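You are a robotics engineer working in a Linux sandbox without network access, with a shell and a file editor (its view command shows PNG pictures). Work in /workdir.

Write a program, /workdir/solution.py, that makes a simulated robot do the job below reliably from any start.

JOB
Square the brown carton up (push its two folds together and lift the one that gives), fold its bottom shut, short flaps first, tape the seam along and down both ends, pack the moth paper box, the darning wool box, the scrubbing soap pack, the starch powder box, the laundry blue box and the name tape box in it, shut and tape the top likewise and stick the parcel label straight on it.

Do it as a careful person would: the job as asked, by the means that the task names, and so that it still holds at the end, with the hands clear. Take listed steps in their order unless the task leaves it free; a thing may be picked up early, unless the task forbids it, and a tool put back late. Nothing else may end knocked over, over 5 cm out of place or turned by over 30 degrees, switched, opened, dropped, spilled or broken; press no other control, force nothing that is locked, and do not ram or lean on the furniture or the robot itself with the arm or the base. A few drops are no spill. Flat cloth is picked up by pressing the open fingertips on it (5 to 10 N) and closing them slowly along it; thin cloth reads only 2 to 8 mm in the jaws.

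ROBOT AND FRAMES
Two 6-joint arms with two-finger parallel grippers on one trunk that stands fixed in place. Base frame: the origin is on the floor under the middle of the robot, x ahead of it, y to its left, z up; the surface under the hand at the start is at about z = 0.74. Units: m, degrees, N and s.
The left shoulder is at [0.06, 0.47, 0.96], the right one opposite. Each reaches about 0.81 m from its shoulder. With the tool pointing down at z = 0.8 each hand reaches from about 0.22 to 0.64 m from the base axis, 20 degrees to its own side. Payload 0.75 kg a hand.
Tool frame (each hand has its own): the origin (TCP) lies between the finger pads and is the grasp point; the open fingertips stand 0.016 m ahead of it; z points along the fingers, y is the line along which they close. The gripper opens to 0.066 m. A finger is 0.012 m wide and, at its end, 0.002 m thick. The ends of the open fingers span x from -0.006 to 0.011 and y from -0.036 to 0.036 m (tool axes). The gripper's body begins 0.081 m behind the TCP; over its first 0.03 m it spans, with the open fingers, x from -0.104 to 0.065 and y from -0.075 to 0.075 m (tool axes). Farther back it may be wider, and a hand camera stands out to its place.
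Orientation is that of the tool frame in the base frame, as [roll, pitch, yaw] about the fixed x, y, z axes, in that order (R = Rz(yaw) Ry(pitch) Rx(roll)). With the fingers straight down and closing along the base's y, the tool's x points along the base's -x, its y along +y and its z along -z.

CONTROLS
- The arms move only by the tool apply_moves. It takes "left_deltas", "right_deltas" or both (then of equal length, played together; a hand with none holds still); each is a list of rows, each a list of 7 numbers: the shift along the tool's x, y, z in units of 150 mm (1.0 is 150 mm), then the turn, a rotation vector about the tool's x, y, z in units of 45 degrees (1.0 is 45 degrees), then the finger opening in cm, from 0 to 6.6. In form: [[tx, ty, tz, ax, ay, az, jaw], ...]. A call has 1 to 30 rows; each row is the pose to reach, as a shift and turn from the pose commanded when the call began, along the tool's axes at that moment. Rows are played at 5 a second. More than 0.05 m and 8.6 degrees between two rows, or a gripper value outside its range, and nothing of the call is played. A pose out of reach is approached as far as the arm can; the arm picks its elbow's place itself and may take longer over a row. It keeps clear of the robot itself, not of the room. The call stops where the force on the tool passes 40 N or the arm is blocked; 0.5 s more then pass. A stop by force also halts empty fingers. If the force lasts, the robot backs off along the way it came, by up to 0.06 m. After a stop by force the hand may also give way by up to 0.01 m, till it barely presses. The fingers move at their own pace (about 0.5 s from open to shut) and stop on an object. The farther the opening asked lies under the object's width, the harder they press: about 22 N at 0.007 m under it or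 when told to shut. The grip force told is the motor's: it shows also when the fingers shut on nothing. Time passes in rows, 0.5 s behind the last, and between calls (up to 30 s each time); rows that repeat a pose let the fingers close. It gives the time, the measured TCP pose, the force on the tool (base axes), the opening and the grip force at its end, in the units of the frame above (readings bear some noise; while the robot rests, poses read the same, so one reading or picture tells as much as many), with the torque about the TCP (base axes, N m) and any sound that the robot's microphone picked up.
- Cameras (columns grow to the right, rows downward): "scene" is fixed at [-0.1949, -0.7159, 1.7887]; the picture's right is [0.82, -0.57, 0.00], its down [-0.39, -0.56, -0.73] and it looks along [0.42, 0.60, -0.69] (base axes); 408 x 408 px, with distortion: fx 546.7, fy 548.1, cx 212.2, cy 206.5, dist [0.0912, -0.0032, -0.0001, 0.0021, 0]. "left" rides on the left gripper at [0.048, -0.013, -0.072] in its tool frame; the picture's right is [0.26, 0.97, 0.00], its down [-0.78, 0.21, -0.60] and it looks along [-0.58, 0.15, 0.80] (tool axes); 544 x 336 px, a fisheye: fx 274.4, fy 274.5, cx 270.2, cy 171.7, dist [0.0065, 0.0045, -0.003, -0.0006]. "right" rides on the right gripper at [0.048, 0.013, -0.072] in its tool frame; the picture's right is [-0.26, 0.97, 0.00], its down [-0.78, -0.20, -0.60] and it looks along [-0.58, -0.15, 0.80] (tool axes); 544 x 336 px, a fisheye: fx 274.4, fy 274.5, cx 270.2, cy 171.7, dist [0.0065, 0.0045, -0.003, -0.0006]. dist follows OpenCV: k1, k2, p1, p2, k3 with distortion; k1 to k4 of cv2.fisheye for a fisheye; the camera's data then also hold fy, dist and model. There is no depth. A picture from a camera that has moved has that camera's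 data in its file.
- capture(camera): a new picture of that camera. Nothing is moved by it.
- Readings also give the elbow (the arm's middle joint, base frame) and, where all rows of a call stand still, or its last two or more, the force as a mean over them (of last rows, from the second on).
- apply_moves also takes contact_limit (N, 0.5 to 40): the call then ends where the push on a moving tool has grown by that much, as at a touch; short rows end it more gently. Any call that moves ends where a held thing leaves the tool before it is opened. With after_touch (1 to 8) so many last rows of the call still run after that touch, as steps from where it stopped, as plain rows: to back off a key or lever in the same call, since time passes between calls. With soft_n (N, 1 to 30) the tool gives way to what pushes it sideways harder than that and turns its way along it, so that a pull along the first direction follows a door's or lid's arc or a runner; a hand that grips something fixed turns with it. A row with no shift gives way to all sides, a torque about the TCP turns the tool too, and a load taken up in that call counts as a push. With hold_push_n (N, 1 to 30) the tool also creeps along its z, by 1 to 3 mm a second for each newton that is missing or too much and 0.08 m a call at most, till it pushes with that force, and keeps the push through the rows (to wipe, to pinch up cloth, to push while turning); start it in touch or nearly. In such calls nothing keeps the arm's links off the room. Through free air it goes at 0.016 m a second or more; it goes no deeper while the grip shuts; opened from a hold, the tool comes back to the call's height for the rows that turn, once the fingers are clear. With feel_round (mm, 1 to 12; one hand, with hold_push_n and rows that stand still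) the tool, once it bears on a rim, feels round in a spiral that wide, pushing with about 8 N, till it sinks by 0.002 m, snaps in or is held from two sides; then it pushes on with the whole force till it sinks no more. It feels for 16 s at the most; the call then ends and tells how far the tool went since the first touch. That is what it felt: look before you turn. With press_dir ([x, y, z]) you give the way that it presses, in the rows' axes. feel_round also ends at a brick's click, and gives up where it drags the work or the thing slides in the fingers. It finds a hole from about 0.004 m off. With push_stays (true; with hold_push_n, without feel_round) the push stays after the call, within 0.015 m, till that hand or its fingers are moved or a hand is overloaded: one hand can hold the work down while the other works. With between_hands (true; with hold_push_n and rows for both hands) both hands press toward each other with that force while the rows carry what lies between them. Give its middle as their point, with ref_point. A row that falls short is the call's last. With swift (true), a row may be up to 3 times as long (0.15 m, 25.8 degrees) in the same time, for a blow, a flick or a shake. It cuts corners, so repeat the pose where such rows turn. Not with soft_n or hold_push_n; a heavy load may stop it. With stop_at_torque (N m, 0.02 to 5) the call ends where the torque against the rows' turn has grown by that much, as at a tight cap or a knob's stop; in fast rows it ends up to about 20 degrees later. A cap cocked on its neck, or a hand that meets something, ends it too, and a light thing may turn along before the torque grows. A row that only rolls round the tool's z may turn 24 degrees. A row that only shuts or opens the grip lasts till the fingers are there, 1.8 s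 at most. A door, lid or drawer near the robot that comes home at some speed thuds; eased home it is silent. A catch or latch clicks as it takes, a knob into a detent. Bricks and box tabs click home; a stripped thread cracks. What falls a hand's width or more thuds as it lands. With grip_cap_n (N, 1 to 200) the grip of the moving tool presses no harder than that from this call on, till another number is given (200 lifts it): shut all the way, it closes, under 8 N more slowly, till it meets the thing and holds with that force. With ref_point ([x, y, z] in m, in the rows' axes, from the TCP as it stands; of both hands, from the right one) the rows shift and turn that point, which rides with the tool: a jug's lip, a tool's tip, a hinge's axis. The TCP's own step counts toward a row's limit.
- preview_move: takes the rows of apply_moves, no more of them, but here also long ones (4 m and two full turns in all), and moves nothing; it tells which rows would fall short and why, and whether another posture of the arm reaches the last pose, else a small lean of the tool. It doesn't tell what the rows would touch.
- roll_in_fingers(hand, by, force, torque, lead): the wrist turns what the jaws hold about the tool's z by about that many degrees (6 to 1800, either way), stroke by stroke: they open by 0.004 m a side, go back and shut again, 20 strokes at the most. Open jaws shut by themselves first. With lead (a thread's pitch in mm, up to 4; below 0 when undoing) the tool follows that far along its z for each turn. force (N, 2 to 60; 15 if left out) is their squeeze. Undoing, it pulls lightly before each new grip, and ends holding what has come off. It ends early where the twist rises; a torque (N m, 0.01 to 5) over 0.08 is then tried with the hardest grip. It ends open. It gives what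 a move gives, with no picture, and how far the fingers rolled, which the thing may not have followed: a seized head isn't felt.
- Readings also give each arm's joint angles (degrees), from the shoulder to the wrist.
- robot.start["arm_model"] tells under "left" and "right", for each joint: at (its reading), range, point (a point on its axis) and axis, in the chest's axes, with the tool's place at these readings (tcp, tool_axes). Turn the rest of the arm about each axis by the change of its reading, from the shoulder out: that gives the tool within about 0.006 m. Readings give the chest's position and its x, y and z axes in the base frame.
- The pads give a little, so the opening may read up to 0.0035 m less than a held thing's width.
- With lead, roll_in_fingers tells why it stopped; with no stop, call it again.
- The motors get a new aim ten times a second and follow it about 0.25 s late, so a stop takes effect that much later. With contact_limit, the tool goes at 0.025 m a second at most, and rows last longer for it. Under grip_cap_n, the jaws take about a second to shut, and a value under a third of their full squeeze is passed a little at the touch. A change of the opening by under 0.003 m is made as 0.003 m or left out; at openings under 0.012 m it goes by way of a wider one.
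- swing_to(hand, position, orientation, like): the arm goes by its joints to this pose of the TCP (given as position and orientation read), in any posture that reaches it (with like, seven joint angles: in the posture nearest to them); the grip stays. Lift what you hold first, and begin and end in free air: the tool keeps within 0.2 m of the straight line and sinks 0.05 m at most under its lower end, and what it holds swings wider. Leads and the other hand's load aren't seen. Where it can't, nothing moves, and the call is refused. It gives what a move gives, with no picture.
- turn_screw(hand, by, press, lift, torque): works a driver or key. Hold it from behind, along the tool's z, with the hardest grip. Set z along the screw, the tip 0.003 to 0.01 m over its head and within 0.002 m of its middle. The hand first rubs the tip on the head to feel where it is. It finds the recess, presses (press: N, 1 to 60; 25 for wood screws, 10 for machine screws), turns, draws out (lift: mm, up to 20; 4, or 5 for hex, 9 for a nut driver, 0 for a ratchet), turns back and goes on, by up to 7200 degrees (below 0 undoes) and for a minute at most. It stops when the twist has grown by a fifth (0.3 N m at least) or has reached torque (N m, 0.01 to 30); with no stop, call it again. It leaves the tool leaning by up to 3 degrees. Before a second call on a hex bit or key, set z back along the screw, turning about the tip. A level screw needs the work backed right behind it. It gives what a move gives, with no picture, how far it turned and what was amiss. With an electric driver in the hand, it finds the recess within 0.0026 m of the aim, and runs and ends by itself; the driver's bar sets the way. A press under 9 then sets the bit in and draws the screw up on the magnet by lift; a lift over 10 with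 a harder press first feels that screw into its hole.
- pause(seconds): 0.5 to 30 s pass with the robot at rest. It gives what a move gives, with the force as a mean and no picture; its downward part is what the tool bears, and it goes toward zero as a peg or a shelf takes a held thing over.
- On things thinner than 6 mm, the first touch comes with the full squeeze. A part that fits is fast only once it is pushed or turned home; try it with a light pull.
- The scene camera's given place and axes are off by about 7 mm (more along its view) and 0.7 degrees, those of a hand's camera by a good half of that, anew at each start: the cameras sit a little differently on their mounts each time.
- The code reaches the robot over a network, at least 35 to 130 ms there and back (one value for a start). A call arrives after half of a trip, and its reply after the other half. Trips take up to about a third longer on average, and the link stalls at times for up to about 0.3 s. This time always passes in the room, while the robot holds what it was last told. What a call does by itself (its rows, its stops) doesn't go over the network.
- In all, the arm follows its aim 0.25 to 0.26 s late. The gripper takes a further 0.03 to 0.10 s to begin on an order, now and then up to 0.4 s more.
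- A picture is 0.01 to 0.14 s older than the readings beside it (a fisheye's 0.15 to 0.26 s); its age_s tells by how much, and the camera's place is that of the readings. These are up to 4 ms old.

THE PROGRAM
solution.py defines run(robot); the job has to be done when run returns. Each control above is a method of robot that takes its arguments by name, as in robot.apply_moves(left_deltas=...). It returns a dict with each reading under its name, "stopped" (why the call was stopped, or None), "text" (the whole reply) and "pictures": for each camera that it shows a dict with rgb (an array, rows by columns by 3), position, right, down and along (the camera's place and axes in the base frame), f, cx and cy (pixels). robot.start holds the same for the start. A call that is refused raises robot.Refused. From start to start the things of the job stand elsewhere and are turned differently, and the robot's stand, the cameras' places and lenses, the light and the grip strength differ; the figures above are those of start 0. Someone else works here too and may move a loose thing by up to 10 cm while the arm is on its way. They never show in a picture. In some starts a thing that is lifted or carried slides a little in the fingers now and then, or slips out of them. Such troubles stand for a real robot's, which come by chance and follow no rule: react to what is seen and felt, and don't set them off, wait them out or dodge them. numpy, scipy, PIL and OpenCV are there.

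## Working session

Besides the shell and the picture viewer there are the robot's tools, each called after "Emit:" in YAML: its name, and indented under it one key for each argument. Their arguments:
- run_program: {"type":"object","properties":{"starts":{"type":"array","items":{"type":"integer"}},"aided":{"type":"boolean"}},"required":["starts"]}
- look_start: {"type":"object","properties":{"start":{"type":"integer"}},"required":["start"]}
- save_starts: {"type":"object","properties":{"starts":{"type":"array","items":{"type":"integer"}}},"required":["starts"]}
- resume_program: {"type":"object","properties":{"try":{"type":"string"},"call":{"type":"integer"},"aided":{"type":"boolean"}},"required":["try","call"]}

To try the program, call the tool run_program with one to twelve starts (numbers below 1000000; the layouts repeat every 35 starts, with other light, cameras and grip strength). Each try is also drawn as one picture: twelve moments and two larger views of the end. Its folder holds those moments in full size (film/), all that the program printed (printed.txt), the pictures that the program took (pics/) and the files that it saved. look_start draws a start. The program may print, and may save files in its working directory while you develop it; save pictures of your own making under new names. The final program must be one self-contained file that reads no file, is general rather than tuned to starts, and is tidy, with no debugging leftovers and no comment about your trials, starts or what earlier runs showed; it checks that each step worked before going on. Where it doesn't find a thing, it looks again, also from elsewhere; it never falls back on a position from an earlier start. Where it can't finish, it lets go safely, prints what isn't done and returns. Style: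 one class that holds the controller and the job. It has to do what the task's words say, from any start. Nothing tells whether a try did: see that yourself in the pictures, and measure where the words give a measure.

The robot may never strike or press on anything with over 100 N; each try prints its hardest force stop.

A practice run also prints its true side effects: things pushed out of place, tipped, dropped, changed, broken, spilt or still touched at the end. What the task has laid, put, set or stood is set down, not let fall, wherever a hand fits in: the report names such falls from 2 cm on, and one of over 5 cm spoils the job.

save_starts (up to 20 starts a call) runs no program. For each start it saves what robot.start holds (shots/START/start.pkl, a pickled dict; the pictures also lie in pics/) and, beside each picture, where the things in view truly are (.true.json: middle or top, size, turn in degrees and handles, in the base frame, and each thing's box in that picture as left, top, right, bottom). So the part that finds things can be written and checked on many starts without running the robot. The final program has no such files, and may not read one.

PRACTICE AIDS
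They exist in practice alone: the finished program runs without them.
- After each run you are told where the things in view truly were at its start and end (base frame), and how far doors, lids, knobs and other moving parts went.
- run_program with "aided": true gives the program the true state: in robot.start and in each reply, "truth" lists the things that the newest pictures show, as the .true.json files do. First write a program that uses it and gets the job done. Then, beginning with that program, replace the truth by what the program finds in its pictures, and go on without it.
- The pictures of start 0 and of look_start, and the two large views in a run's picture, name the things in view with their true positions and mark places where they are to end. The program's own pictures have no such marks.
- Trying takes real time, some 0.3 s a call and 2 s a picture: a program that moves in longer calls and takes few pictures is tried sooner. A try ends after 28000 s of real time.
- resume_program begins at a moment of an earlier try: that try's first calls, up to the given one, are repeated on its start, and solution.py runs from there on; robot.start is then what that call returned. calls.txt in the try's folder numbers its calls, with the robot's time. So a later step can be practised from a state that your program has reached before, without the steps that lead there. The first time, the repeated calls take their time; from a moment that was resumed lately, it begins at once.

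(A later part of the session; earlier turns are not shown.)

```bash
cd /workdir && cat src/30_models.py src/35_poses.py src/40_control.py
```

```text
# ---------------------------------------------------------------- the things' shapes

ITEMS = {"moth paper box": ("green", (0.09, 0.054, 0.024)), "darning wool box": ("purple", (0.088, 0.05, 0.03)),
         "scrubbing soap pack": ("yellow", (0.085, 0.052, 0.034)), "starch powder box": ("pink", (0.08, 0.05, 0.038)),
         "laundry blue box": ("blue", (0.075, 0.048, 0.03)), "name tape box": ("red", (0.07, 0.042, 0.026))}
GUN, LABEL = "tape gun", "parcel label"
CUBE = np.array(list(itertools.product((0, 1), repeat=3)), float)
LONG, SHORT, HEIGHT, FLAP, CARD = 0.24, 0.17, 0.101, 0.0855, 0.0035
SHUT_HEIGHT = HEIGHT + 2 * CARD
LABEL_SIZE, FEEDER_TOP = (0.114, 0.076), 0.075
# The carton's axes run along its long walls, from its bottom to its top, and from its front to its back wall.
# Its attitude is its turn about the first of them, starting from how it lies at first.
LYING, INVERTED, UPRIGHT = 0, -90, 90
BOTTOM, TOP = 0, 1
LONG_FLAPS, SHORT_FLAPS = np.s_[0::2], np.s_[1::2]


def cuboid(size, centre=(0, 0, 0)):
    return (CUBE - 0.5) * size + centre


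def carton_plates(attitude, wall, flaps):
    """Walls and flaps of the carton about its middle; flaps holds four angles for each end."""
    long_side, short_side, axis = vec(LONG, 0, 0), SHORT * vec(cosd(wall), 0, sind(wall)), vec(0, 1, 0)
    corner, plates = -(long_side + short_side) / 2, []
    for index, side in enumerate((long_side, short_side, -long_side, -short_side)):
        along = unit(side)
        out = vec(along[2], 0, -along[0])
        plates.append(corner - axis * HEIGHT / 2 + CUBE @ [side, axis * HEIGHT, out * CARD])
        for end, angle in zip((-axis, axis), flaps[:, index]):
            hinge = corner + along * 0.004 + out * CARD / 2 + end * (HEIGHT / 2 - CARD * (index % 2))
            reach, face = end * cosd(angle) - out * sind(angle), out * cosd(angle) + end * sind(angle)
            plates.append(hinge - face * CARD / 2 + CUBE @ [side - along * 0.008, reach * FLAP, face * CARD])
        corner = corner + side
    return np.array(plates) @ rx(attitude).T


def resting(solids):
    return solids - UP * solids[..., 2].min()


def set_down(solids, x, y, yaw):
    R = rz(yaw)
    return [corners @ R.T + (x, y, TABLE) for corners in solids]


def measure_carton(views, attitude, starts, guess):
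    """The agreement, pose, wall angle and flap angles that fit the views best; only flaps that stand up are measured."""
    free = np.zeros((2, 4), bool)
    free[int(attitude == UPRIGHT)] = attitude != LYING
    free &= guess < 75
    flaps = guess.copy()

    def shape(x):
        flaps[free] = x[4:]
        return set_down(resting(carton_plates(attitude, x[3], flaps)), *x[:3])

    spread = vec(0.03, 0.03, 15, 20 if attitude == LYING else 3, *[12] * free.sum())
    score, x = fit(views, "carton", shape, [vec(*start, *guess[free]) for start in starts], spread, 0.87)
    flaps[free] = x[4:]
    return score, x[:3], x[3], flaps


# The red parts of the gun as it lies on its side, nose along x: its handle and the hub of its roll.
HANDLE_SIZE = (0.1275, 0.02, 0.03)
GUN_SHAPE = [cuboid(HANDLE_SIZE, (-0.0897, -0.0176, 0.028)),
             np.array([(0.034 + 0.0357 * cosd(a), 0.009 + 0.0357 * sind(a), 0.053) for a in range(0, 360, 15)])]
GUN_SIZE = (0.307, 0.125, 0.058)
LABEL_SHAPE = [cuboid((*LABEL_SIZE, 0.0005), (0, 0, FEEDER_TOP))]


def forms(name):
    """A thing's colour, and its solids and size for each way in which it may rest."""
    if name == GUN:
        return "gun", [(GUN_SHAPE, GUN_SIZE)]
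    if name == LABEL:
        return "white", [(LABEL_SHAPE, (*LABEL_SIZE, FEEDER_TOP))]
    colour, (length, width, height) = ITEMS[name]
    return colour, [([resting(cuboid(size))], size) for size in ((length, width, height), (length, height, width))]


def in_plain_sight(view, colour, solids):
    """Whether each of the solids is near and shows most of itself."""
    for corners in solids:
        middle = corners.mean(axis=0)
        inner = middle + np.multiply.outer((0.3, 0.7), corners - middle)
        if np.linalg.norm(middle - view.origin) > 0.55 or shows(view, colour, inner)[0].mean() < 0.6:
            return False
    return True


def recognise(views, name, expected=None):
    """The block of a thing that the views show, or None."""
    colour, options = forms(name)
    best = 0.7, None
    for solids, size in options:
        starts = [vec(*expected.pose)] if expected else []
        starts += [vec(x, y, yaw) for x, y in spots(views, colour, 0.7 * size[2], 3 + len(views) // 2)
                   for yaw in range(0, 360 if name == GUN else 180, 45)]
        score, x = fit(views, colour, lambda x: set_down(solids, *x), starts, vec(0.03, 0.03, 30))
        if score > best[0] and any(in_plain_sight(view, colour, set_down(solids, *x)) for view in views):
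            near = expected.yaw if expected and name in ITEMS else 0
            yaw = near + wrap(x[2] - near, 360 if name == GUN else 180)
            best = score, Block(vec(*x[:2], TABLE), yaw, size[:2], TABLE + size[2])
        if best[0] > 0.85:
            break
    return best[1]


def find_handle(views):
    """The free end of the gun's handle and its direction toward the nose, however the gun lies; or None."""
    def shape(x):
        return [cuboid(HANDLE_SIZE) @ (rz(x[3]) @ ry(x[4]) @ rx(x[5])).T + x[:3]]

    def hub_toward(direction):
        points = x[:3] + 0.125 * direction + np.vstack([cuboid(size) for size in np.linspace(0.01, 0.09, 9)])
        return sum(weight * shows(view, colour, points)[0].sum()
                   for view in views for colour, weight in (("gun", 4), ("yellow", 1), ("carton", 1)))

    starts = [vec(x, y, TABLE + 0.04, yaw, 0, 20) for x, y in spots(views, "gun", 0.04, 2 + len(views)) for yaw in range(0, 180, 45)]
    score, x = fit(views, "gun", shape, starts, vec(0.04, 0.04, 0.03, 30, 12, 40))
    if score < 0.72 or not -0.005 < x[2] - TABLE < 0.2:
        return None
    along = rz(x[3]) @ ry(x[4]) @ X
    along = max((along, -along), key=hub_toward)
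    return x[:3] - HANDLE_SIZE[0] / 2 * along, along


# ---------------------------------------------------------------- the hands' poses at the things
# All are in the frame of the thing: on the table under its middle, x along its length. Those at the carton
# are for the left hand at its -x end; turned by 180 degrees they serve the right hand.

def fold_aims(yaw, left, right, leans=(0, 0), push=ZERO):
    """The shut fingertips at these points of the base frame, at the two folds of the flat carton."""
    return (aim(left, rz(yaw) @ leaning(18 + leans[0]) @ rz(180), TIP_EDGE, 0, 0.85 * push),
            aim(right, rz(yaw + 180) @ leaning(22 + leans[1]) @ rz(180), TIP_EDGE, 0, -push))


def fork_aim(wall, force):
    """The right hand's open fingers astride the right fold; the frame lies at the left fold."""
    lean, jaw = np.interp(wall, (90, 135), (38, 24)), 0.03
    corner = vec(LONG + 2 * CARD * sind(wall) + SHORT * cosd(wall), 0, 2 * CARD + SHORT * sind(wall))
    tips = corner - jaw / 2 * vec(cosd(lean) + 2 * sind(lean) / np.tan(np.radians(max(wall, 90 - lean))), 0, sind(lean))
    push = vec(np.interp(wall, (60, 90), (4, 2)), 0, np.interp(wall, (60, 90), (1.5, 8)))
    return aim(tips, rz(180) @ leaning(lean) @ rz(-90), TIP, 100 * jaw, -force * push)


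def squeeze_aim(hand, attitude, roll, hold, height, gap=0.0, force=0.0):
    """Open fingers on a short wall; `hold` is their place on it in the carton's axes."""
    side = rz(180 * HANDS.index(hand))
    tilt = np.interp(attitude, (INVERTED, LYING, UPRIGHT), (10, 0, 17))
    point = rx(attitude) @ hold + height * UP - side @ X * (LONG / 2 + CARD + gap)
    return aim(point, rx(attitude + roll) @ side @ ry(tilt) @ axes(X, Y), TIP, 4.5, side @ X * force)


def short_flap_aim(hinge, angle, radius=0.06, force=0.0):
    """The shut fingertips on the outside of a short flap."""
    outside = vec(-cosd(angle), 0, sind(angle))
    point = vec(0.0015 - LONG / 2, 0, hinge) + radius * vec(sind(angle), 0, cosd(angle)) + 0.004 * outside
    return aim(point, leaning(np.interp(angle, (120, 150), (20, 3))), TIP, 0, -outside * force)


def holding_aim(hinge, angle, force=0.0):
    """The same beside the seam, with the hand beyond the carton's end, where a long flap can pass it."""
    point = short_flap_aim(hinge, angle, 0.045, force)
    return aim(point.p + point.R @ TIP + 0.035 * Y, leaning(55), TIP, 0, point.push)


def long_flap_aim(hinge, angle, side, force=0.0, gap=0.0, skew=0.0):
    """The shut fingers on the far long flap, outside it (side 1) or inside (-1).

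    Their flank bears on its edge while it is steep, their tips on its face after that. Where it leans
    outward, the hand is skewed to reach round it."""
    along, face = vec(0, -sind(angle), cosd(angle)), side * vec(0, cosd(angle), sind(angle))
    twist = rz(np.interp(angle, (-30, 0), (skew, 0)))
    on_edge = FLAP * along + twist @ (0.02 * (X - UP)) + side * (0.016 + gap) * Y
    on_face = 0.06 * along + 0.003 * face
    point = vec(0, SHORT / 2 - 0.0015, hinge) + on_edge + np.clip((side * angle - 35) / 45, 0, 1) * (on_face - on_edge)
    return aim(point, twist @ leaning(45), TIP, 0, -force * vec(0, 0.6 * face[1], max(face[2], 0.3)))


def couple_aims(azimuth, distance, lever, height):
    """Two fingertips on opposite walls, off their middles; the left one's wall faces `azimuth`."""
    point = rz(azimuth) @ vec(distance, lever, 0)
    return [aim(side * point + height * UP, axes(vec(0, -side, -1), side * X), TIP, 0) for side in (1, -1)]


# Held by its handle, the gun sinks nose down till the handle lies on the camera's housing.
GUN_GRIP, GUN_DROOP = Aim(vec(-0.055, -0.0175, 0.026), DOWN, 5.0), 41
GUN_IN_TOOL = ry(GUN_DROOP) @ DOWN
GUN_ROLLER = vec(0.146, -0.051, 0.026)


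def in_fingers(points, seat):
    """Points of the held gun in the tool frame; `seat` is how far it has swung and slid along and across."""
    return (points - GUN_GRIP.p + (seat[1], 0, seat[2])) @ (ry(seat[0]) @ GUN_IN_TOOL).T


def roller_aim(point, slope, seat, push=ZERO):
    """The gun's roller at a point; it travels toward -x, the handle `slope` degrees up from there."""
    nose, flank = vec(cosd(slope), 0, -sind(slope)), vec(sind(slope), 0, cosd(slope))
    return aim(point, np.column_stack([nose, flank, np.cross(nose, flank)]) @ GUN_IN_TOOL.T, in_fingers(GUN_ROLLER, seat), 0, push)


def gun_way_down(pose):
    """The gun's nose is set down first, and its handle is lowered about it."""
    arc = [Aim(GUN_GRIP.p + 0.2 * vec(1 - cosd(angle), 0, sind(angle)), DOWN, 0) for angle in (GUN_DROOP, 30, 20, 10, 0)]
    return placed([raised(arc[0], 0.07), raised(arc[0], 0.02), *arc], *pose)


def gun_way_up(end, along, lean, flip):
    """The way to a grip near the free end of the gun's handle, and on till the gun hangs from it."""
    R, level = rz(heading(along)) @ ry(-lean) @ DOWN @ rz(flip), unit(along * (1, 1, 0))
    point = np.maximum(end + 0.02 * along + 0.003 * UP, (-1, -1, TABLE + 0.023))
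    return [Aim(point + ahead * level + up * UP, R, jaw)
            for ahead, up, jaw in ((0, 0.11, 6), (0, 0.04, 6), (0, 0, 6), (0.05, 0.17, 0), (0.18, 0.33, 0))]


def gun_way_over(flip, pose):
    """The hanging gun's nose is set down, and is dragged a little while the handle is lowered."""
    arc = [Aim(vec(0.19 - 0.325 * cosd(angle), -0.0175, 0.287 * sind(angle) + 0.026 * cosd(angle)), ry(-30) @ DOWN @ rz(flip), 0)
           for angle in (82, 70, 55, 40, 25, 12, 0)]
    return placed([raised(arc[0], 0.05), *arc], *pose)


def item_grip(block, lean, offset=0.0, flip=0):
    """Fingers across an item, `offset` along it and leaning toward its -x end, or the other way round."""
    depth = min(0.02, block.top - TABLE - 0.009)
    point = aim(vec(offset, 0, block.top - TABLE - depth), ry(-lean) @ DOWN, TIP)
    return Aim(rz(flip) @ point.p, rz(flip) @ point.R, min(6.6, 100 * block.size[1] + 2.2))


def rake_way(block, hand, face, lean, hook, pull):
    """The shut fingertips hook behind one face of an item, or else press on its top, and pull it."""
    out, top = rz(block.yaw + face) @ X, vec(*block.centre[:2], block.top)
    behind = hook * (block.size[face % 180 > 0] / 2 + 0.008 + 0.009 * np.tan(np.radians(lean + 13)))
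    bearing = rz(heading(top - SHOULDER[hand]))
    return [aim(top + along * out + up * UP, bearing @ leaning(lean - less) @ rz(180), TIP, 0) for along, up, less in (
        (0, 0.08, 0), (behind, 0.02, 0), (behind, -0.009 * hook, 0),
        (behind - 0.008 - pull, -0.009 * hook, 200 * pull), (behind - pull, 0.07, 200 * pull))]


def label_way_off(skew, pitch, roll):
    """Fingers above and below the label's free end, at its middle or, skewed, at a corner, and the way off the feeder."""
    pinch = aim(vec(-0.045, -0.0006 * skew, FEEDER_TOP), rz(skew) @ ry(pitch) @ axes(X, roll * UP), TIP, 2.4 / cosd(pitch - 20))
    return [pinch._replace(p=pinch.p + by) for by in (-0.035 * rz(skew) @ X, ZERO, vec(-0.03, 0, 0.01), vec(-0.03, 0, 0.08))]


def label_way_down(skew, roll):
    """The label's hanging end meets the carton's top first, and the rest is lowered about it."""
    R = ry(22 + abs(skew) / 5) @ rz(skew) @ axes(X, roll * UP)
    return [aim(vec(0.057 - 0.102 * cosd(angle), -0.0006 * skew, SHUT_HEIGHT + 0.102 * sind(angle) + up), R, TIP, 0)
            for angle, up in ((36, 0.04), (36, 0.005), (30, 0), (20, 0), (10, 0), (4, 0))]


# The items' places in the carton, in the order of the job: along it, across it, and the height of what lies below.
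# The flat ones lie at the left end, so that the short flap there can be bent far down.
SLOTS = dict(zip(ITEMS, ((-0.05, -0.04, 0), (0.05, -0.04, 0), (0.05, 0.04, 0),
                         (0.053, -0.043, 0.03), (0.053, 0.043, 0.034), (-0.05, 0.04, 0))))


def packing_grip(hand, name, block, flip):
    """The grip that keeps a hand clear of the carton's ends and of the items in it."""
    along = -SIDE[hand] * SLOTS[name][0]
    if along > 0 and name == list(ITEMS)[-1]:
        grip = item_grip(block, 4, -0.01, flip)
        return grip._replace(R=grip.R @ rz(180))
    return item_grip(block, 15 + 140 * along, -0.4 * along, flip)


def way_in(grip, pose):
    """The way to a grip, from where the hand's camera sees the thing."""
    back = 0.02 * grip.R[:, 0] - 0.09 * grip.R[:, 2]
    return placed([grip._replace(p=grip.p + (*back[:2], 0.09)), raised(grip, 0.035), grip], *pose)


class Packer:
    """The controller of both arms and the steps of the job."""

    def __init__(self, robot):
        self.robot = robot
        self.now = robot.start
        self.arm = {hand: SimpleNamespace(jaw=6.6, load=None, held=NOTHING, thing=None, put_back=None, fault=np.zeros(12))
                    for hand in HANDS}
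        self.blocks = {"table": Block(vec(0.6, 0), 0, (3, 3), TABLE + 0.08),
                       "stand": Block(vec(-0.2, 0), 0, (0.74, 1.4), TABLE + 0.09),
                       "board": Block(vec(0.85, 0), 0, (0.4, 1.0), BOARD_TOP)}
        self.carton = SimpleNamespace(pose=None, attitude=LYING, wall=2.0, flaps=np.zeros((2, 4)), seen=np.zeros((2, 4)))
        self.free = self.bench = self.gun_home = self.gun_place = None
        self.cameras, self.heard, self.stranded = {}, [], set()
        for hand in HANDS:
            self.rest(hand)
            if hand in self.now.get("pictures", {}):
                view = view_of(hand, self.reading(hand), self.now["pictures"][hand])
                self.cameras[hand] = view.eye, view.mount

    # ------------------------------------------------------------ motion

    def call(self, name, **arguments):
        reply = getattr(self.robot, name)(**arguments)
        if "left_position" in reply:
            self.now = reply
        self.heard += re.findall(r"heard: (.*)", reply["text"])
        return reply

    def reading(self, hand):
        """The joint angles as they read; the tool's pose tells them more finely."""
        q = np.delete(vec(*self.now[hand + "_joint angles"]), 2)
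        R = Rotation.from_euler("xyz", self.now[hand + "_orientation"], degrees=True).as_matrix()
        return nearest(hand, q, vec(*self.now[hand + "_position"]), R) if abs(q[4]) > 8 else q

    def joints(self, hand):
        return self.reading(hand) + self.arm[hand].fault[:6]

    def pose(self, hand):
        return forward(hand, self.joints(hand))

    def point(self, hand, offset):
        p, R = self.pose(hand)
        return p + R @ np.asarray(offset, float)

    def width(self, hand):
        return self.now[hand + "_width"]

    def rest(self, hand):
        """Take the place where the arm has come to rest as its goal."""
        arm = self.arm[hand]
        arm.p, arm.R = self.pose(hand)
        arm.q, arm.push, arm.way, arm.trim = self.joints(hand), ZERO, np.zeros(6), np.zeros(6)
        arm.command = self.lead(hand, arm.q, arm.way, arm.push)

    def lead(self, hand, q, way, push):
        """The pose to command so that the soft joints come to rest at q and press with `push`."""
        arm = self.arm[hand]
        give = sag(hand, q)
        if arm.load is not None:
            give = give + yielding(hand, q, -UP * arm.load[0], arm.load[1])
        friction = JOINT_FRICTION + FRICTION_PER_SAG * np.abs(give)
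        return forward(hand, q - arm.fault[:6] - give + way * friction + yielding(hand, q, push) + arm.trim)

    def play(self, tracks, **options):
        """Play rows of (joint angles, opening, push) for one or both hands; tells why they were stopped."""
        commands, origins = {hand: [] for hand in tracks}, []
        for index, rows in enumerate(zip(*tracks.values())):
            last = {hand: (commands[hand] or [self.arm[hand].command])[-1] for hand in tracks}
            goal = {}
            for hand, (q, jaw, push) in zip(tracks, rows):
                arm = self.arm[hand]
                arm.way = np.clip(arm.way + np.clip(2 * (q - arm.q) / 0.3, -2, 2), -1, 1)
                arm.q, arm.jaw, arm.push = q, jaw, push
                goal[hand] = self.lead(hand, q, arm.way, push)
            spin = {hand: rotvec(last[hand][1].T @ goal[hand][1]) for hand in tracks}
            count = max(1 + int(max(np.linalg.norm(goal[hand][0] - last[hand][0]) / 0.049,
                                    np.linalg.norm(spin[hand]) / 8.4)) for hand in tracks)
            origins += [index] * count
            for hand in tracks:
                p, R = last[hand][:2]
                commands[hand] += [(p + t * (goal[hand][0] - p), R @ from_rotvec(t * spin[hand]), self.arm[hand].jaw)
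                                   for t in np.arange(1, count + 1) / count]
        for first in range(0, len(origins), 30):
            rows = {}
            for hand in tracks:
                arm, part = self.arm[hand], commands[hand][first:first + 30]
                p, R = arm.command
                rows[hand + "_deltas"] = [[*map(float, R.T @ (there - p) / 0.15),
                                           *map(float, rotvec(R.T @ turned) / 45), float(jaw)]
                                          for there, turned, jaw in part]
                arm.command = part[-1][:2]
                arm.p, arm.R = forward(hand, arm.q)
            reply = self.call("apply_moves", **rows, **options)
            stopped = reply["stopped"] or ("out of reach" in reply["text"] and "out of reach")
            if stopped:
                done = origins[first + int(re.search(r"row (\d+)", reply["text"] + " row 1")[1]) - 1]
                return self.resume({hand: track[max(done, 1):] for hand, track in tracks.items()}, stopped, options)
        return None

    def check_hold(self, hand):
        if self.arm[hand].thing and self.width(hand) < 0.012:
            raise Failed(f"the {self.arm[hand].thing} slipped out")

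    def resume(self, tracks, stopped, options):
        """A stop halts both arms. The rest of the rows is played if empty fingers only lost touch with a thing."""
        halted = tracks if stopped == "out of reach" else HANDS
        goals = {hand: (arm.q, arm.jaw, arm.push) for hand, arm in self.arm.items() if hand in halted and hand not in tracks}
        for hand in halted:
            self.rest(hand)
            self.check_hold(hand)
        for hand, goal in goals.items():
            if goal[2].any():
                self.play({hand: [goal]})
        if "held thing" in stopped and not any(len(arm.held) for arm in self.arm.values()):
            return self.play(tracks, **options)
        if "passed its limit" in stopped:
            raise Failed("a hand ran into something")
        return stopped

    def move(self, left=None, right=None, step=0.03, swivel=5.5, **options):
        """Move one or both hands in straight lines through a waypoint each, or through lists of equal length."""
        paths = {hand: [path] if isinstance(path, Aim) else path
                 for hand, path in zip(HANDS, (left, right)) if path is not None}
        tracks = {hand: [] for hand in paths}
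        last = {hand: Aim(arm.p, arm.R, arm.jaw, arm.push) for hand, arm in self.arm.items() if hand in paths}
        for aims in zip(*paths.values()):
            goal = {hand: Aim(*(old if new is None else new for old, new in zip(last[hand], target)))
                    for hand, target in zip(paths, aims)}
            spin = {hand: rotvec(last[hand].R.T @ goal[hand].R) for hand in paths}
            count = max(1, *(int(np.ceil(max(np.linalg.norm(goal[hand].p - last[hand].p) / step,
                                             np.linalg.norm(spin[hand]) / swivel,
                                             np.linalg.norm(goal[hand].push - last[hand].push) / 3) - 1e-6))
                             for hand in paths))
            for hand, track in tracks.items():
                a, b = last[hand], goal[hand]
                for t in np.arange(1, count + 1) / count:
                    q = nearest(hand, track[-1][0] if track else self.arm[hand].q,
                                a.p + t * (b.p - a.p), a.R @ from_rotvec(t * spin[hand]))
                    track.append((q, b.jaw, a.push + t * (b.push - a.push)))
            last = goal
        return self.play(tracks, **options)

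    def go(self, hand, path, **options):
        return self.move(**{hand: path}, **options)

    def shift(self, hand, by, jaw=None, push=None, **options):
        return self.go(hand, Aim(self.arm[hand].p + by, None, jaw, push), **options)

    def room(self, hand, q):
        """How far an arm and what it holds stay from the other arm, from its own shoulder and from each block."""
        arm, other = self.arm[hand], self.arm[OTHER[hand]]
        points, others = body(hand, q, arm.jaw, arm.held), body(OTHER[hand], other.q, other.jaw, other.held)
        return np.append(cdist(points, others).min() - 0.04, clearances(hand, points, self.blocks.values()))

    def route(self, hand, goal):
        """What a way through free air lacks in room, and its corners in joint angles."""
        arm, ways = self.arm[hand], []

        def bent(q, like):
            return vec(*q[:4], arm.fault[4] + np.copysign(20.5, like[4]), q[5])

        starts = [arm.q] if abs(arm.q[4]) > 12 else [bent(arm.q, goal), bent(arm.q, -goal)]
        start = max(starts, key=lambda q: min(0.03, *self.room(hand, q)))
        for lifts in itertools.product((0, 12, 25, 40), repeat=2):
            first, last = (q - vec(0, np.clip(q[1] + 95, 0, lift), 0, 0, 0, 0) for q, lift in zip((start, goal), lifts))
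            if start[4] * goal[4] > 0:
                ways.append([start, first, last, goal])
            for station in (first[:3], last[:3], READY):
                before, after = (np.concatenate([station, q[3:]]) for q in (start, goal))
                if start[4] * goal[4] > 0:
                    ways.append([start, first, before, after, last, goal])
                    continue
                for q in (before, after):  # the wrist is stretched in a step of its own
                    ways.append([start, first, before, bent(q, start), bent(q, goal), after, last, goal])
        wanted = np.minimum(0.03, np.minimum(self.room(hand, start), self.room(hand, goal)) - 0.004)
        best = np.inf, None
        for way in sorted(ways, key=lambda way: sweep(np.diff(way, axis=0)).sum()):
            lack = 0
            for q in (q for a, b in zip(way, way[1:]) for q in np.linspace(a, b, 2 + int(sweep(b - a) / 4))[1:]):
                lack = max(lack, (wanted - self.room(hand, q)).max())
                if lack >= best[0]:
                    break
            best = min(best, (lack, [arm.q, *way]), key=lambda pair: pair[0])
            if lack <= 0:
                break
        return best

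    def travel(self, left=None, right=None):
        """Go through free air to given joint angles or to the start of a path. An idle hand makes way."""
        for hand, target in zip(HANDS, (left, right)):
            if target is None:
                continue
            arm, other = self.arm[hand], self.arm[OTHER[hand]]
            if not isinstance(target, np.ndarray):
                arm.jaw = arm.jaw if target[0].jaw is None else target[0].jaw
                easy, target = posture(hand, target)
                if easy < -0.7:
                    raise Failed(f"the {hand} hand does not reach")
            idle = not other.push.any() and not len(other.held) and (hand == "left" or left is None)
            lack, way = self.route(hand, target)
            if idle and target is not ASIDE and (lack > 0.01 or self.room(hand, target)[0] < 0.03):
                self.withdraw(OTHER[hand])
                way = self.route(hand, target)[1]
            stopped = self.follow(hand, way)
            for _ in range(2):
                if stopped == "out of reach":
                    stopped = self.follow(hand, self.route(hand, target)[1])
            if stopped:
                raise Failed(f"the {hand} arm was held up on its way: {stopped}")

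    def follow(self, hand, way):
        """Go straight from corner to corner in joint angles; no row falls where the wrist is stretched."""
        arm, track = self.arm[hand], []
        for a, b in zip(way, way[1:]):
            poses = [forward(hand, q) for q in np.linspace(a, b, 13)]
            pace = max(max(np.linalg.norm(end[0] - begin[0]) / 0.044, np.linalg.norm(rotvec(begin[1].T @ end[1])) / 7.5)
                       for begin, end in zip(poses, poses[1:]))
            count = int(np.ceil(max(12 * pace, np.abs(b - a).max() / 8) - 1e-6))
            track += list(np.linspace(a, b, 1 + (5 if a[4] * b[4] < 0 else count)))[1:]
        arm.trim = np.zeros(6)
        stopped = self.play({hand: [(q, arm.jaw, ZERO) for q in track + [way[-1]] * 2]})
        arm.command = self.lead(hand, self.joints(hand), arm.way, ZERO)
        return stopped

    def withdraw(self, hand):
        if sweep(self.arm[hand].q - ASIDE) > 5:
            self.travel(**{hand: ASIDE})

    def settle(self, *hands, tolerance=0.0012, tries=2):
        """Take out what the joints lack of their goal."""
        for _ in range(tries):
            tracks = {}
            for hand in hands:
                arm = self.arm[hand]
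                if np.linalg.norm(arm.p - self.pose(hand)[0]) > tolerance:
                    lack = arm.q - self.joints(hand)
                    lack[np.abs(lack) < 0.08] = 0
                    arm.way = np.clip(arm.way + SLACK * np.sign(lack), -1, 1)
                    arm.trim = np.clip(arm.trim + 0.8 * lack, -3, 3)
                    tracks[hand] = [(arm.q, arm.jaw, arm.push)] * 2
            if not tracks:
                return
            self.play(tracks)

    def grip(self, hand, jaw, rows=4, **options):
        return self.go(hand, [Aim(jaw=jaw)] * rows, **options)

    def touch(self, hand, by, limit=5):
        """Move until the tool meets something; tells whether it did."""
        return bool(self.shift(hand, by, step=0.004, contact_limit=limit))
```

```bash
cd /workdir && cat src/50_sight.py src/60_job.py
```

```text
    # ------------------------------------------------------------ seeing

    def capture(self, hand):
        picture = self.call("capture", camera=hand)["pictures"][hand]
        return place(view_of(hand, self.reading(hand), picture), self.arm[hand].fault)

    def viewpoints(self, hand, target, distance, slants, turns, rolls):
        """Joint angles from which a hand's camera sees the target above the fingers."""
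        eye, mount = self.cameras[hand]
        home = heading(SHOULDER[hand] - target)
        for slant, turned, roll in itertools.product(slants, turns, rolls):
            look = rz(home + turned) @ ry(slant) @ axes(-UP, X) @ rz(roll)
            R = look @ rx(-10) @ mount.T
            easy, q = posture(hand, [aim(target - distance * look[:, 2], R, eye)])
            if easy > 0.6 and q[4] > 0 and self.room(hand, q)[1:].min() > 0.03:
                yield q

    def view_from(self, hand, q):
        self.arm[hand].jaw = 6.6
        self.travel(**{hand: q})
        return self.capture(hand)

    def look(self, hand, target, distance=0.38, slants=(15, 30, 45), turns=(0, -25, 25), rolls=range(0, 360, 45)):
        """A view of the target from the posture that is nearest."""
        options = (list(self.viewpoints(hand, target, distance, slants, turns, rolls))
                   or list(self.viewpoints(hand, target, distance + 0.06, (10, 30, 50), (0, -40, 40), range(0, 360, 45))))
        if not options:
            raise Failed(f"the {hand} camera has no view of {np.round(target, 2)}")
        return self.view_from(hand, min(options, key=lambda q: sweep(q - self.arm[hand].q)))

    def tour(self, hand, target, count=7):
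        """Views of the target from postures that differ as much as they can."""
        options = list(self.viewpoints(hand, target, 0.37, (5, 25, 42), (-70, -35, 0, 35, 70), range(0, 360, 30)))
        chosen = [self.arm[hand].q]
        for _ in range(count):
            chosen.append(max(options, key=lambda q: min(np.linalg.norm((q - other) * JOINT_SWEEP) for other in chosen)))
        chosen, views = chosen[1:], []
        while chosen:
            chosen.sort(key=lambda q: sweep(q - self.arm[hand].q))
            views.append(self.view_from(hand, chosen.pop(0)))
        return views

    def calibrate(self):
        """Find the flat carton, and from many views of it how far each arm is from its readings."""
        flat = resting(carton_plates(LYING, self.carton.wall, self.carton.flaps))
        for attempt in range(3):
            views = [self.look(hand, vec(0.44, y, TABLE), 0.42, (10 + 10 * attempt, 30), (0,))
                     for hand, y in zip(HANDS, (0.15, -0.05))]
            cells = largest(chart(views, "carton") > 0.4)
            if len(cells) < 1500:
                continue
            for hand in HANDS:
                self.withdraw(OTHER[hand])
                views += self.tour(hand, cells.mean(axis=0))
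            middle, size, angle = cv2.minAreaRect(np.float32(largest(chart(views, "carton") > 0.5)[:, :2]))
            yaw = wrap(angle + 90 * (size[0] > size[1]), 180) - 90

            def shape(x):
                for view in views:
                    place(view, x[3:].reshape(2, 12)[HANDS.index(view.hand)])
                return set_down(flat, *x[:3])

            _, x = fit(views, "carton", shape, [vec(*middle, yaw, *np.zeros(24))], vec(0.03, 0.03, 10, *FAULT_SPREAD, *FAULT_SPREAD))
            if np.median([agreement([view], "carton", shape(x)) for view in views]) > 0.8 and min(
                    agreement([view], "carton", shape(x)) for view in views) > 0.55:
                for hand, fault in zip(HANDS, x[3:].reshape(2, 12)):
                    self.arm[hand].fault, self.arm[hand].q = fault, self.arm[hand].q + fault[:6]
                    self.arm[hand].p, self.arm[hand].R = forward(hand, self.arm[hand].q)
                self.expect(pose=x[:3])
                return views
        raise Failed("the flat carton was not found")

    def survey(self):
        """Find the things, the board, the free part of the table and a place on it to work at."""
        views = self.calibrate()
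        for hand, x, y in (("right", 0.42, -0.5), ("right", 0.55, -0.35), ("left", 0.42, 0.55), ("left", 0.55, 0.35)):
            views.append(self.look(hand, vec(x, y, TABLE), 0.42, (10, 25), (0,)))
        carton = under(self.blocks["carton"])
        self.free = chart(views, "table") > 0.3
        middle = np.abs(MAP[0, :, 1]) < 0.5
        edge = MAP[np.argmax((self.free & ~carton)[:, middle].sum(axis=1) > 0.6 * (~carton)[:, middle].sum(axis=1)), 0, 0]
        self.free = shrunk(grown(self.free | carton, 5), 5) & (MAP[..., 0] > edge)
        self.free &= cv2.erode(np.uint8(hulls(self.free)), np.ones((1, 13), np.uint8)) > 0
        self.bench = vec(max(0.38, edge + 0.07), 0.015, -86)
        white = (chart(views, "white") > 0.3) & ~self.free & (MAP[..., 0] > 0.6)
        board = largest(cv2.morphologyEx(np.uint8(grown(white, 3)), cv2.MORPH_OPEN, np.ones((3, 50), np.uint8)) > 0)
        if len(board):
            foot = board[board[:, 0] < board[:, 0].min() + 0.03]
            low, high = foot.min(axis=0), foot.max(axis=0)
            self.blocks["board"] = Block(vec(low[0] + 0.15, (low[1] + high[1]) / 2), 0, (0.3, high[1] - low[1]), BOARD_TOP)
        for name in (GUN, LABEL, *ITEMS):
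            if not any(self.accept(name, recognise(group, name)) for group in (views, *([view] for view in views[::-1]))):
                self.seek(name)
        self.blocks["table"] = self.blocks["table"]._replace(top=TABLE)
        self.gun_home = self.gun_place = self.blocks[GUN]
        self.free |= hulls(self.free) & np.any([under(self.blocks[name], 0.03) for name in (GUN, *ITEMS)], axis=0)

    def accept(self, name, block):
        """Note where a thing was seen, unless that is off the table or it was mistaken for a part of another."""
        if block is None or not on_map(hulls(self.free), block.centre[None])[0] or name != GUN and any(
                self.blocks[other].distances(block.centre[None])[0] < -0.02 for other in (GUN, "board", "carton") if other in self.blocks):
            return False
        self.blocks[name] = block
        if name == LABEL:
            self.blocks["feeder"] = block._replace(centre=block.centre + 0.0256 * rz(block.yaw)[:, 0], size=(0.118, 0.12))
        return True

    def search(self, name):
        """Views in which a thing may show: first of where it was, then of all the table."""
        known = self.blocks.get(name)
        near = known.centre if known else vec(0.45, 0.4 if name in ITEMS else -0.4, TABLE)
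        others = [vec(x, y, TABLE) for x in (0.38, 0.58) for y in (-0.55, -0.33, -0.11, 0.11, 0.33, 0.55)]
        for index, target in enumerate([near, near] + sorted(others, key=lambda other: np.linalg.norm(other - near))):
            yield self.look(HANDS[int(target[1] < 0)], target, rolls=range(index % 2 * 90, 360, 180))

    def spot(self, name):
        """Whether a thing is found on the table; what seems to lie behind the carton's walls is inside them."""
        walls = self.blocks["carton"]._replace(size=(LONG, SHORT), top=min(self.blocks["carton"].top, TABLE + HEIGHT))
        for view in self.search(name):
            block = recognise([view], name, self.blocks.get(name))
            if block and walls.distances(np.linspace(view.origin, block.centre, 40)).min() > 0 and self.accept(name, block):
                return True
        return False

    def seek(self, name):
        if not self.spot(name):
            raise Failed(f"the {name} was not found")

    def seek_gun(self):
        """Find the gun; gives None if it lies on its plate, else the free end and the direction of its handle."""
        for view in self.search(GUN):
            if self.accept(GUN, recognise([view], GUN, self.blocks[GUN])):
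                return None
            handle, views = find_handle([view]), []
            for turned in (-50, 50, 0):
                if handle and handle[0][1] < 0.15:
                    views.append(self.look("right", handle[0] + 0.08 * handle[1], 0.36, (20, 35), (turned, turned / 2)))
                    handle = find_handle(views)
            if views and self.accept(GUN, recognise(views, GUN)):
                return None
            if views and handle:
                self.blocks[GUN] = Block(handle[0] + 0.15 * handle[1], heading(handle[1]), GUN_SIZE[:2], handle[0][2] + 0.08)
                return handle
        raise Failed("the tape gun was not found")

    def see_seat(self):
        """How far the held gun has swung and slid in the fingers, as the left camera sees it."""
        p, R = self.pose("right")
        for turned in (12, 30):
            view = self.look("left", p + R @ in_fingers(ZERO, ZERO), 0.33, (45, 60), (turned,))
            score, seat = fit([view], "gun", lambda seat: [p + in_fingers(corners, seat) @ R.T for corners in GUN_SHAPE],
                              [vec(0, 0.005, 0), vec(8, 0.025, 0), vec(-10, 0, 0), vec(0, 0.05, 0)], vec(8, 0.015, 0.005), 0.85)
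            if score > 0.7:
                return seat - (0, np.clip(seat[1], -0.01, 0.01), 0)
        return ZERO

    def expect(self, **state):
        """Note the state of the carton."""
        carton = self.carton
        vars(carton).update(state)
        corners = resting(carton_plates(carton.attitude, carton.wall, carton.flaps)).reshape(-1, 3)
        self.blocks["carton"] = Block(vec(*carton.pose[:2], TABLE), carton.pose[2], 2 * np.abs(corners[:, :2]).max(axis=0),
                                      TABLE + corners[:, 2].max())

    def see_carton(self, walls=(), attitudes=()):
        """Measure the carton's place and the angles of its walls and of the flaps that are up; gives the views.

        If it is not as expected, these other wall angles and attitudes are tried."""
        carton = self.carton
        guesses = [carton.flaps] + [carton.seen] * bool(np.abs(carton.flaps - carton.seen).max() > 15)
        for attempt in range(3):
            middle = vec(*carton.pose[:2], (TABLE + self.blocks["carton"].top) / 2)
            views = [self.look(hand, middle, 0.4 + 0.02 * attempt, (25, 40), ((0, -25, 25), (-40,), (40,))[attempt])
                     for hand in HANDS]
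            poses = [carton.pose] + [(*spot, carton.pose[2] + turned) for turned in (0, -35, 35, 80)
                                     for spot in spots(views, "carton", middle[2] - TABLE, len(views))]
            starts = [(*pose, wall) for pose in poses for wall in (carton.wall, *walls)]
            for attitude in (carton.attitude, *attitudes):
                score, pose, wall, flaps = max((measure_carton(views, attitude, starts, flaps) for flaps in guesses),
                                               key=lambda option: option[0])
                if score > 0.8:
                    self.expect(pose=pose, attitude=attitude, wall=wall, flaps=flaps, seen=flaps.copy())
                    return views
        raise Failed("the carton is not as it should be")

    # ------------------------------------------------------------ taking and putting down

    def obstacles(self, *ignored):
        return [block for name, block in self.blocks.items() if name not in ignored]

    def attempt(self, step, *arguments):
        """Do a step; after a mishap clear the hands. Tells whether it worked."""
        try:
            step(*arguments)
            return True
        except Failed as trouble:
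            print(f"Mishap: {trouble}.")
            if step != self.let_go:
                self.insist(self.let_go)
            return False

    def insist(self, step, *arguments, tries=5):
        if not any(self.attempt(step, *arguments) for _ in range(tries - 1)):
            step(*arguments)

    def let_go(self):
        """Stop pressing, lift the hands and put back what they hold; what they have lost is looked for below them."""
        for hand, arm in self.arm.items():
            self.rest(hand)
            if arm.thing and self.width(hand) < 0.012:
                self.blocks[arm.thing] = self.blocks[arm.thing]._replace(centre=vec(*arm.p[:2], TABLE))
            if not arm.thing or self.width(hand) < 0.012:
                self.hold(hand)
        for hand, arm in self.arm.items():
            if arm.p[2] < TABLE + 0.25:
                self.shift(hand, 0.08 * UP - 0.03 * arm.R[:, 2] * (1, 1, 0), step=0.015)
        for arm in self.arm.values():
            if arm.thing:
                arm.put_back()

    def hold(self, hand, thing=None, points=NOTHING, put_back=None, load=None):
        """Note what a hand holds: its points in the tool frame, how to put it back, and its weight with its middle."""
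        vars(self.arm[hand]).update(thing=thing, held=points, put_back=put_back, load=load)

    def confirm(self, name, hand):
        """Measure a thing from where the hand is; it has to be about where it was planned for."""
        before = self.blocks[name]
        if not self.accept(name, recognise([self.capture(hand)], name, before)):
            self.seek(name)
        block = self.blocks[name]
        if np.linalg.norm(block.centre - before.centre) > 0.025 or abs(wrap(block.yaw - before.yaw)) > 12 or block.size != before.size:
            raise Failed(f"the {name} has moved")
        return block

    def take(self, name, hand, grip, width, force):
        self.withdraw(OTHER[hand])
        self.travel(**{hand: [point._replace(jaw=6.6) for point in way_in(grip, self.blocks[name].pose)]})
        _, above, there = way_in(grip, self.confirm(name, hand).pose)
        self.go(hand, above)
        self.settle(hand)
        if self.go(hand, there, step=0.005, contact_limit=12):
            raise Failed(f"the fingers met something beside the {name}")
        self.settle(hand)
        self.grip(hand, 0, 8, grip_cap_n=force)
        if abs(self.width(hand) - width) > 0.006:
            self.grip(hand, grip.jaw)
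            raise Failed(f"the {name} was not gripped")

    def release(self, hand, jaw):
        self.hold(hand)
        self.grip(hand, jaw)

    def lower(self, hand, point):
        """Set down what a hand holds, at this waypoint or where it meets something before it."""
        self.settle(hand)
        self.go(hand, point._replace(jaw=None), step=0.005, contact_limit=7)

    def take_item(self, name, hand, grip):
        self.take(name, hand, grip, self.blocks[name].size[1], 10)
        block = self.blocks[name]
        corners = resting(cuboid((*block.size, block.top - TABLE)))
        self.hold(hand, name, (corners - grip.p) @ grip.R, partial(self.put_item, name, hand, grip, block))
        self.shift(hand, 0.1 * UP, step=0.02)
        self.check_hold(hand)

    def put_item(self, name, hand, grip, block):
        high, _, there = path = way_in(grip._replace(jaw=0), block.pose)
        self.travel(**{hand: path})
        self.go(hand, [path[1], raised(there, 0.012)])
        self.check_hold(hand)
        self.lower(hand, raised(there, -0.002))
        self.release(hand, grip.jaw)
        self.blocks[name] = block
        self.go(hand, [raised(there, 0.035, grip.jaw), raised(high, 0, grip.jaw)])

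    def take_gun(self):
        self.take(GUN, "right", GUN_GRIP, HANDLE_SIZE[1] + 0.001, 200)
        outline = vec((0.2, 0, 0), (0.2, -0.04, 0), (0.1, 0.07, 0), (0.1, -0.045, 0), (-0.1, 0, 0)) @ GUN_IN_TOOL.T
        self.hold("right", GUN, outline, self.put_gun, (3.5, 0.085 * GUN_IN_TOOL[:, 0]))
        if not self.shift("right", 0.05 * UP, step=0.006):
            self.shift("right", 0.16 * UP, step=0.012)
        self.check_hold("right")

    def put_gun(self):
        path = gun_way_down(self.gun_place.pose)
        self.travel(right=path)
        self.go("right", path[1])
        self.check_hold("right")
        self.settle("right")
        self.go("right", path[2:], step=0.01)
        self.release("right", GUN_GRIP.jaw)
        self.blocks[GUN] = self.gun_place
        self.shift("right", 0.12 * UP)

    def carry_gun(self):
        self.take_gun()
        self.put_gun()

    def right_gun(self, end, along, over):
        """Lift the fallen gun by the end of its handle till it hangs, and lay it down on this or its other side."""
        blocks = self.obstacles(GUN)
        easy, lean, flip = max((merit("right", gun_way_up(end, along, lean, flip)[:3], blocks) - abs(lean) / 100, lean, flip)
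                               for lean in range(-45, 46, 15) for flip in (0, 180))
        if easy < -0.9:
            raise Failed("the tape gun is out of reach")
        up, down = gun_way_up(end, along, lean, flip), partial(gun_way_over, flip + 180 * over)
        place = self.plan_gun_place(down)
        self.withdraw("left")
        self.travel(right=up[:3])
        self.go("right", up[1])
        self.settle("right")
        self.go("right", up[2], step=0.005, contact_limit=10)
        self.grip("right", 0, 8, grip_cap_n=200)
        if not 0.014 < self.width("right") < 0.04:
            self.grip("right", 6)
            raise Failed("the handle of the tape gun was not gripped")
        self.hold("right", GUN, cuboid((0.08, 0.12, 0.18), 0.19 * UP), partial(self.lay_gun, down(place.pose), place), (3.5, 0.1 * UP))
        self.go("right", up[3:], step=0.012)
        self.arm["right"].put_back()

    def lay_gun(self, path, place):
        """Lay the hanging gun down; if it comes down on its edge, it is rolled so that it tips over."""
        self.travel(right=path)
        self.go("right", path[1:-1], step=0.012)
        self.check_hold("right")
        rolled = [turn(rz(place.yaw) @ X, roll * (self.width("right") > 0.026)) @ path[-1].R for roll in (35, -35)]
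        R = max(rolled, key=lambda R: ease("right", self.arm["right"].q, [path[-2], path[-2]._replace(R=R)]))
        self.go("right", Aim(R=R))
        self.lower("right", path[-1]._replace(R=R))
        self.release("right", 6)
        self.blocks[GUN] = place
        self.shift("right", -0.1 * R[:, 2], step=0.015)

    def stow_gun(self):
        """Bring the gun to its place, wherever and however it lies."""
        for _ in range(9):
            handle = self.seek_gun()
            gun, place = self.blocks[GUN], self.gun_place
            if handle:
                self.attempt(self.right_gun, *handle, True)
            elif np.linalg.norm(gun.centre - place.centre) < 0.028 and abs(wrap(gun.yaw - place.yaw)) < 14:
                return
            elif merit("right", way_in(GUN_GRIP, gun.pose), self.obstacles(GUN)) > -0.5:
                self.attempt(self.carry_gun)
            else:
                end = set_down([GUN_SHAPE[0][:4].mean(axis=0)], *gun.pose)[0]
                self.attempt(self.right_gun, end, rz(gun.yaw) @ X, False)
        raise Failed("the tape gun does not stay in its place")

    # ------------------------------------------------------------ making room

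    def in_the_way(self, block):
        """Whether a block stands where the carton or the hands at it will pass, or before an item that is hard to reach."""
        carton, bench = self.carton, self.bench
        places = [Block(bench, bench[2], (0.36, 0.34), TABLE), Block(bench, bench[2], (0.54, 0.12), TABLE)]
        if carton.attitude == LYING and carton.wall < 45:
            middle, yaw = vec(*carton.pose[:2], 0), self.squaring_yaw()
            if yaw != carton.pose[2]:
                places += [Block(middle, between, (0.5, 0.29), TABLE) for between in np.linspace(carton.pose[2], yaw, 4)]
            squared = vec(*(middle - 0.02 * rz(yaw)[:, 0])[:2], yaw)
            hands = np.interp(block.top - TABLE, (0.038, 0.058), (0.52, 0.65)), 0.09
            places += [Block(middle - 0.025 * rz(yaw)[:, 1] + slid, yaw, hands, TABLE) for slid in (ZERO, self.squaring_slide(yaw))]
            places += [Block(pose, pose[2], (0.29, 0.3), TABLE) for pose in np.linspace(squared, bench, 5)]
        for far in (self.blocks[name] for name in self.stranded if self.blocks[name].size != block.size):
            inward = unit((SHOULDER["left"] - far.centre) * (1, 1, 0))
            places.append(Block(far.centre + 0.09 * inward, heading(inward), (0.18, 0.12), TABLE))
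        return any(block.gap(place) < 0 for place in places)

    def elbow_room(self, block, ignored):
        """How far a block stands from all things; 0 if it is not on the free table."""
        points = block.footprint()
        if on_map(self.free, points).mean() < 0.9:
            return 0
        return min(other.distances(points).min() for other in self.obstacles("table", ignored))

    def packing_choice(self, name, block):
        """The merit, hand and grip with which an item is best taken to be packed."""
        blocks = self.obstacles(name, "carton") + [Block(self.bench, self.bench[2], (0.27, 0.29), TABLE + 0.19)]
        grips = [(hand, packing_grip(hand, name, block, flip)) for hand in HANDS for flip in (0, 180)]
        return max(((merit(hand, way_in(grip, block.pose), blocks), hand, grip) for hand, grip in grips),
                   key=lambda option: option[0])

    def plan_move(self, name):
        """A hand, a grip and a place for an item from which it is easy to pack; None if there are none."""
        block, blocks = self.blocks[name], self.obstacles(name)
        grips = [(merit(hand, way_in(grip, block.pose), blocks) - abs(lean) / 200 + 5 * offset, hand, grip)
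                 for hand in HANDS for lean in range(-48, 65, 8) for offset in (0, -0.022) for flip in (0, 180)
                 for grip in [item_grip(block, lean, offset, flip)]]
        grips = [option[1:] for option in sorted(grips, key=lambda option: -option[0])[:4] if option[0] > 0]
        places = [vec(x, y, TABLE) for x in np.arange(0.3, 0.67, 0.03) for y in np.arange(-0.66, 0.7, 0.03)]
        places.sort(key=lambda place: np.linalg.norm(place - vec(0.45, np.copysign(0.42, place[1]), TABLE)) + (place[1] < 0))
        for margin, (hand, grip), place in itertools.product((0.05, 0.03), grips, places):
            for turned in (0, -30, 30, -60, 60, 90, -90) if np.linalg.norm(place - SHOULDER[hand]) < 0.7 else ():
                there = block._replace(centre=place, yaw=heading(place - SHOULDER[hand]) + turned - heading(-grip.R[:, 0]))
                if (self.elbow_room(there, name) > margin and not self.in_the_way(there)
                        and merit(hand, way_in(grip, there.pose), blocks) > 0.7 and self.packing_choice(name, there)[0] > 0.8):
                    return hand, grip, there
        return None

    def plan_rake(self, name):
        """A hand and how it pulls an item toward its shoulder; None if there is no way to."""
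        block, blocks = self.blocks[name], self.obstacles(name)
        for hook, pull, hand, face in itertools.product((1, 0), (0.09, 0.06, 0.035), HANDS, (0, 90, 180, 270)):
            out, away = rz(block.yaw + face) @ X, (block.centre - SHOULDER[hand]) * (1, 1, 0)
            lane = [block._replace(centre=block.centre - share * pull * out) for share in (0.5, 1)]
            if (out @ unit(away) > 0.5 and np.linalg.norm(away - pull * out) > 0.52
                    and all(part.gap(other) > 0 for part in lane for other in self.obstacles(name, "table"))):
                for lean in range(20, 51, 6) if hook else (40, 46):
                    if merit(hand, rake_way(block, hand, face, lean, hook, pull), blocks) > 0.2:
                        return hand, face, lean, hook, pull
        return None

    def rake(self, name, hand, *how):
        self.withdraw(OTHER[hand])
        self.look(hand, self.blocks[name].centre, 0.32)
        block = self.confirm(name, hand)
        path = rake_way(block, hand, *how)
        self.travel(**{hand: path})
        self.go(hand, path[1])
        self.settle(hand)
        on_top = self.go(hand, path[2], step=0.005, contact_limit=8) or not how[2]
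        self.go(hand, Aim(push=-7 * UP * bool(on_top)))
        self.go(hand, Aim(self.arm[hand].p + path[3].p - path[2].p, path[3].R), step=0.006)
        self.go(hand, path[4]._replace(push=ZERO))
        self.blocks[name] = block._replace(centre=block.centre - how[3] * rz(block.yaw + how[0]) @ X)
        self.seek(name)

    def ready(self, name):
        block = self.blocks[name]
        return not self.in_the_way(block) and self.packing_choice(name, block)[0] > 0.4

    def improve(self, name):
        """Move an item to a better place, or pull it nearer; tells whether there was a way to."""
        plan = self.plan_move(name)
        if plan:
            self.take_item(name, *plan[:2])
            self.put_item(name, *plan)
            return True
        plan = self.plan_rake(name)
        if plan:
            self.rake(name, *plan)
        return bool(plan)

    def plan_gun_place(self, way_down=gun_way_down):
        """A place that this way down leads to: near the gun's home, but away from other things and the table's edges."""
        home, blocks = self.gun_home, self.obstacles(GUN)
        inland = 0.005 * cv2.distanceTransform(np.uint8(hulls(self.free)), cv2.DIST_L2, 3)
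        options = []
        for x, y, yaw in (home.pose, *itertools.product(np.arange(0.3, 0.72, 0.03), np.arange(-0.75, 0, 0.03), range(-135, 136, 15))):
            there = home._replace(centre=vec(x, y, TABLE), yaw=yaw)
            gap = self.elbow_room(there, GUN)
            if gap > 0.008:
                options.append((np.linalg.norm(there.centre - home.centre) + abs(yaw - home.yaw) / 600 - 10 * min(0.03, gap)
                                - 4 * min(0.18, on_map(inland, there.centre[None])[0]), there))
        for _, there in sorted(options, key=lambda option: option[0]):
            if (way_down is not gun_way_down or not self.in_the_way(there)) and all(
                    merit("right", way(there.pose), blocks) > 0.5 for way in {gun_way_down, way_down}):
                return there
        raise Failed("there is no room for the tape gun")

    def make_room(self):
        """Move aside what is in the carton's way, and bring near what could not be packed from where it is."""
        if self.in_the_way(self.gun_place):
            self.gun_place = self.plan_gun_place()
        if self.in_the_way(self.blocks[GUN]):
            self.stow_gun()
        for _ in range(18):
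            names = sorted((name for name in ITEMS if name in self.blocks and not self.ready(name)),
                           key=lambda name: np.linalg.norm(self.blocks[name].centre - SHOULDER["left"]))
            self.stranded &= set(names)
            if not any(map(self.improve, names)):
                far = {name for name in names if self.packing_choice(name, self.blocks[name])[0] < 0}
                if far <= self.stranded:
                    return
                self.stranded |= far
```

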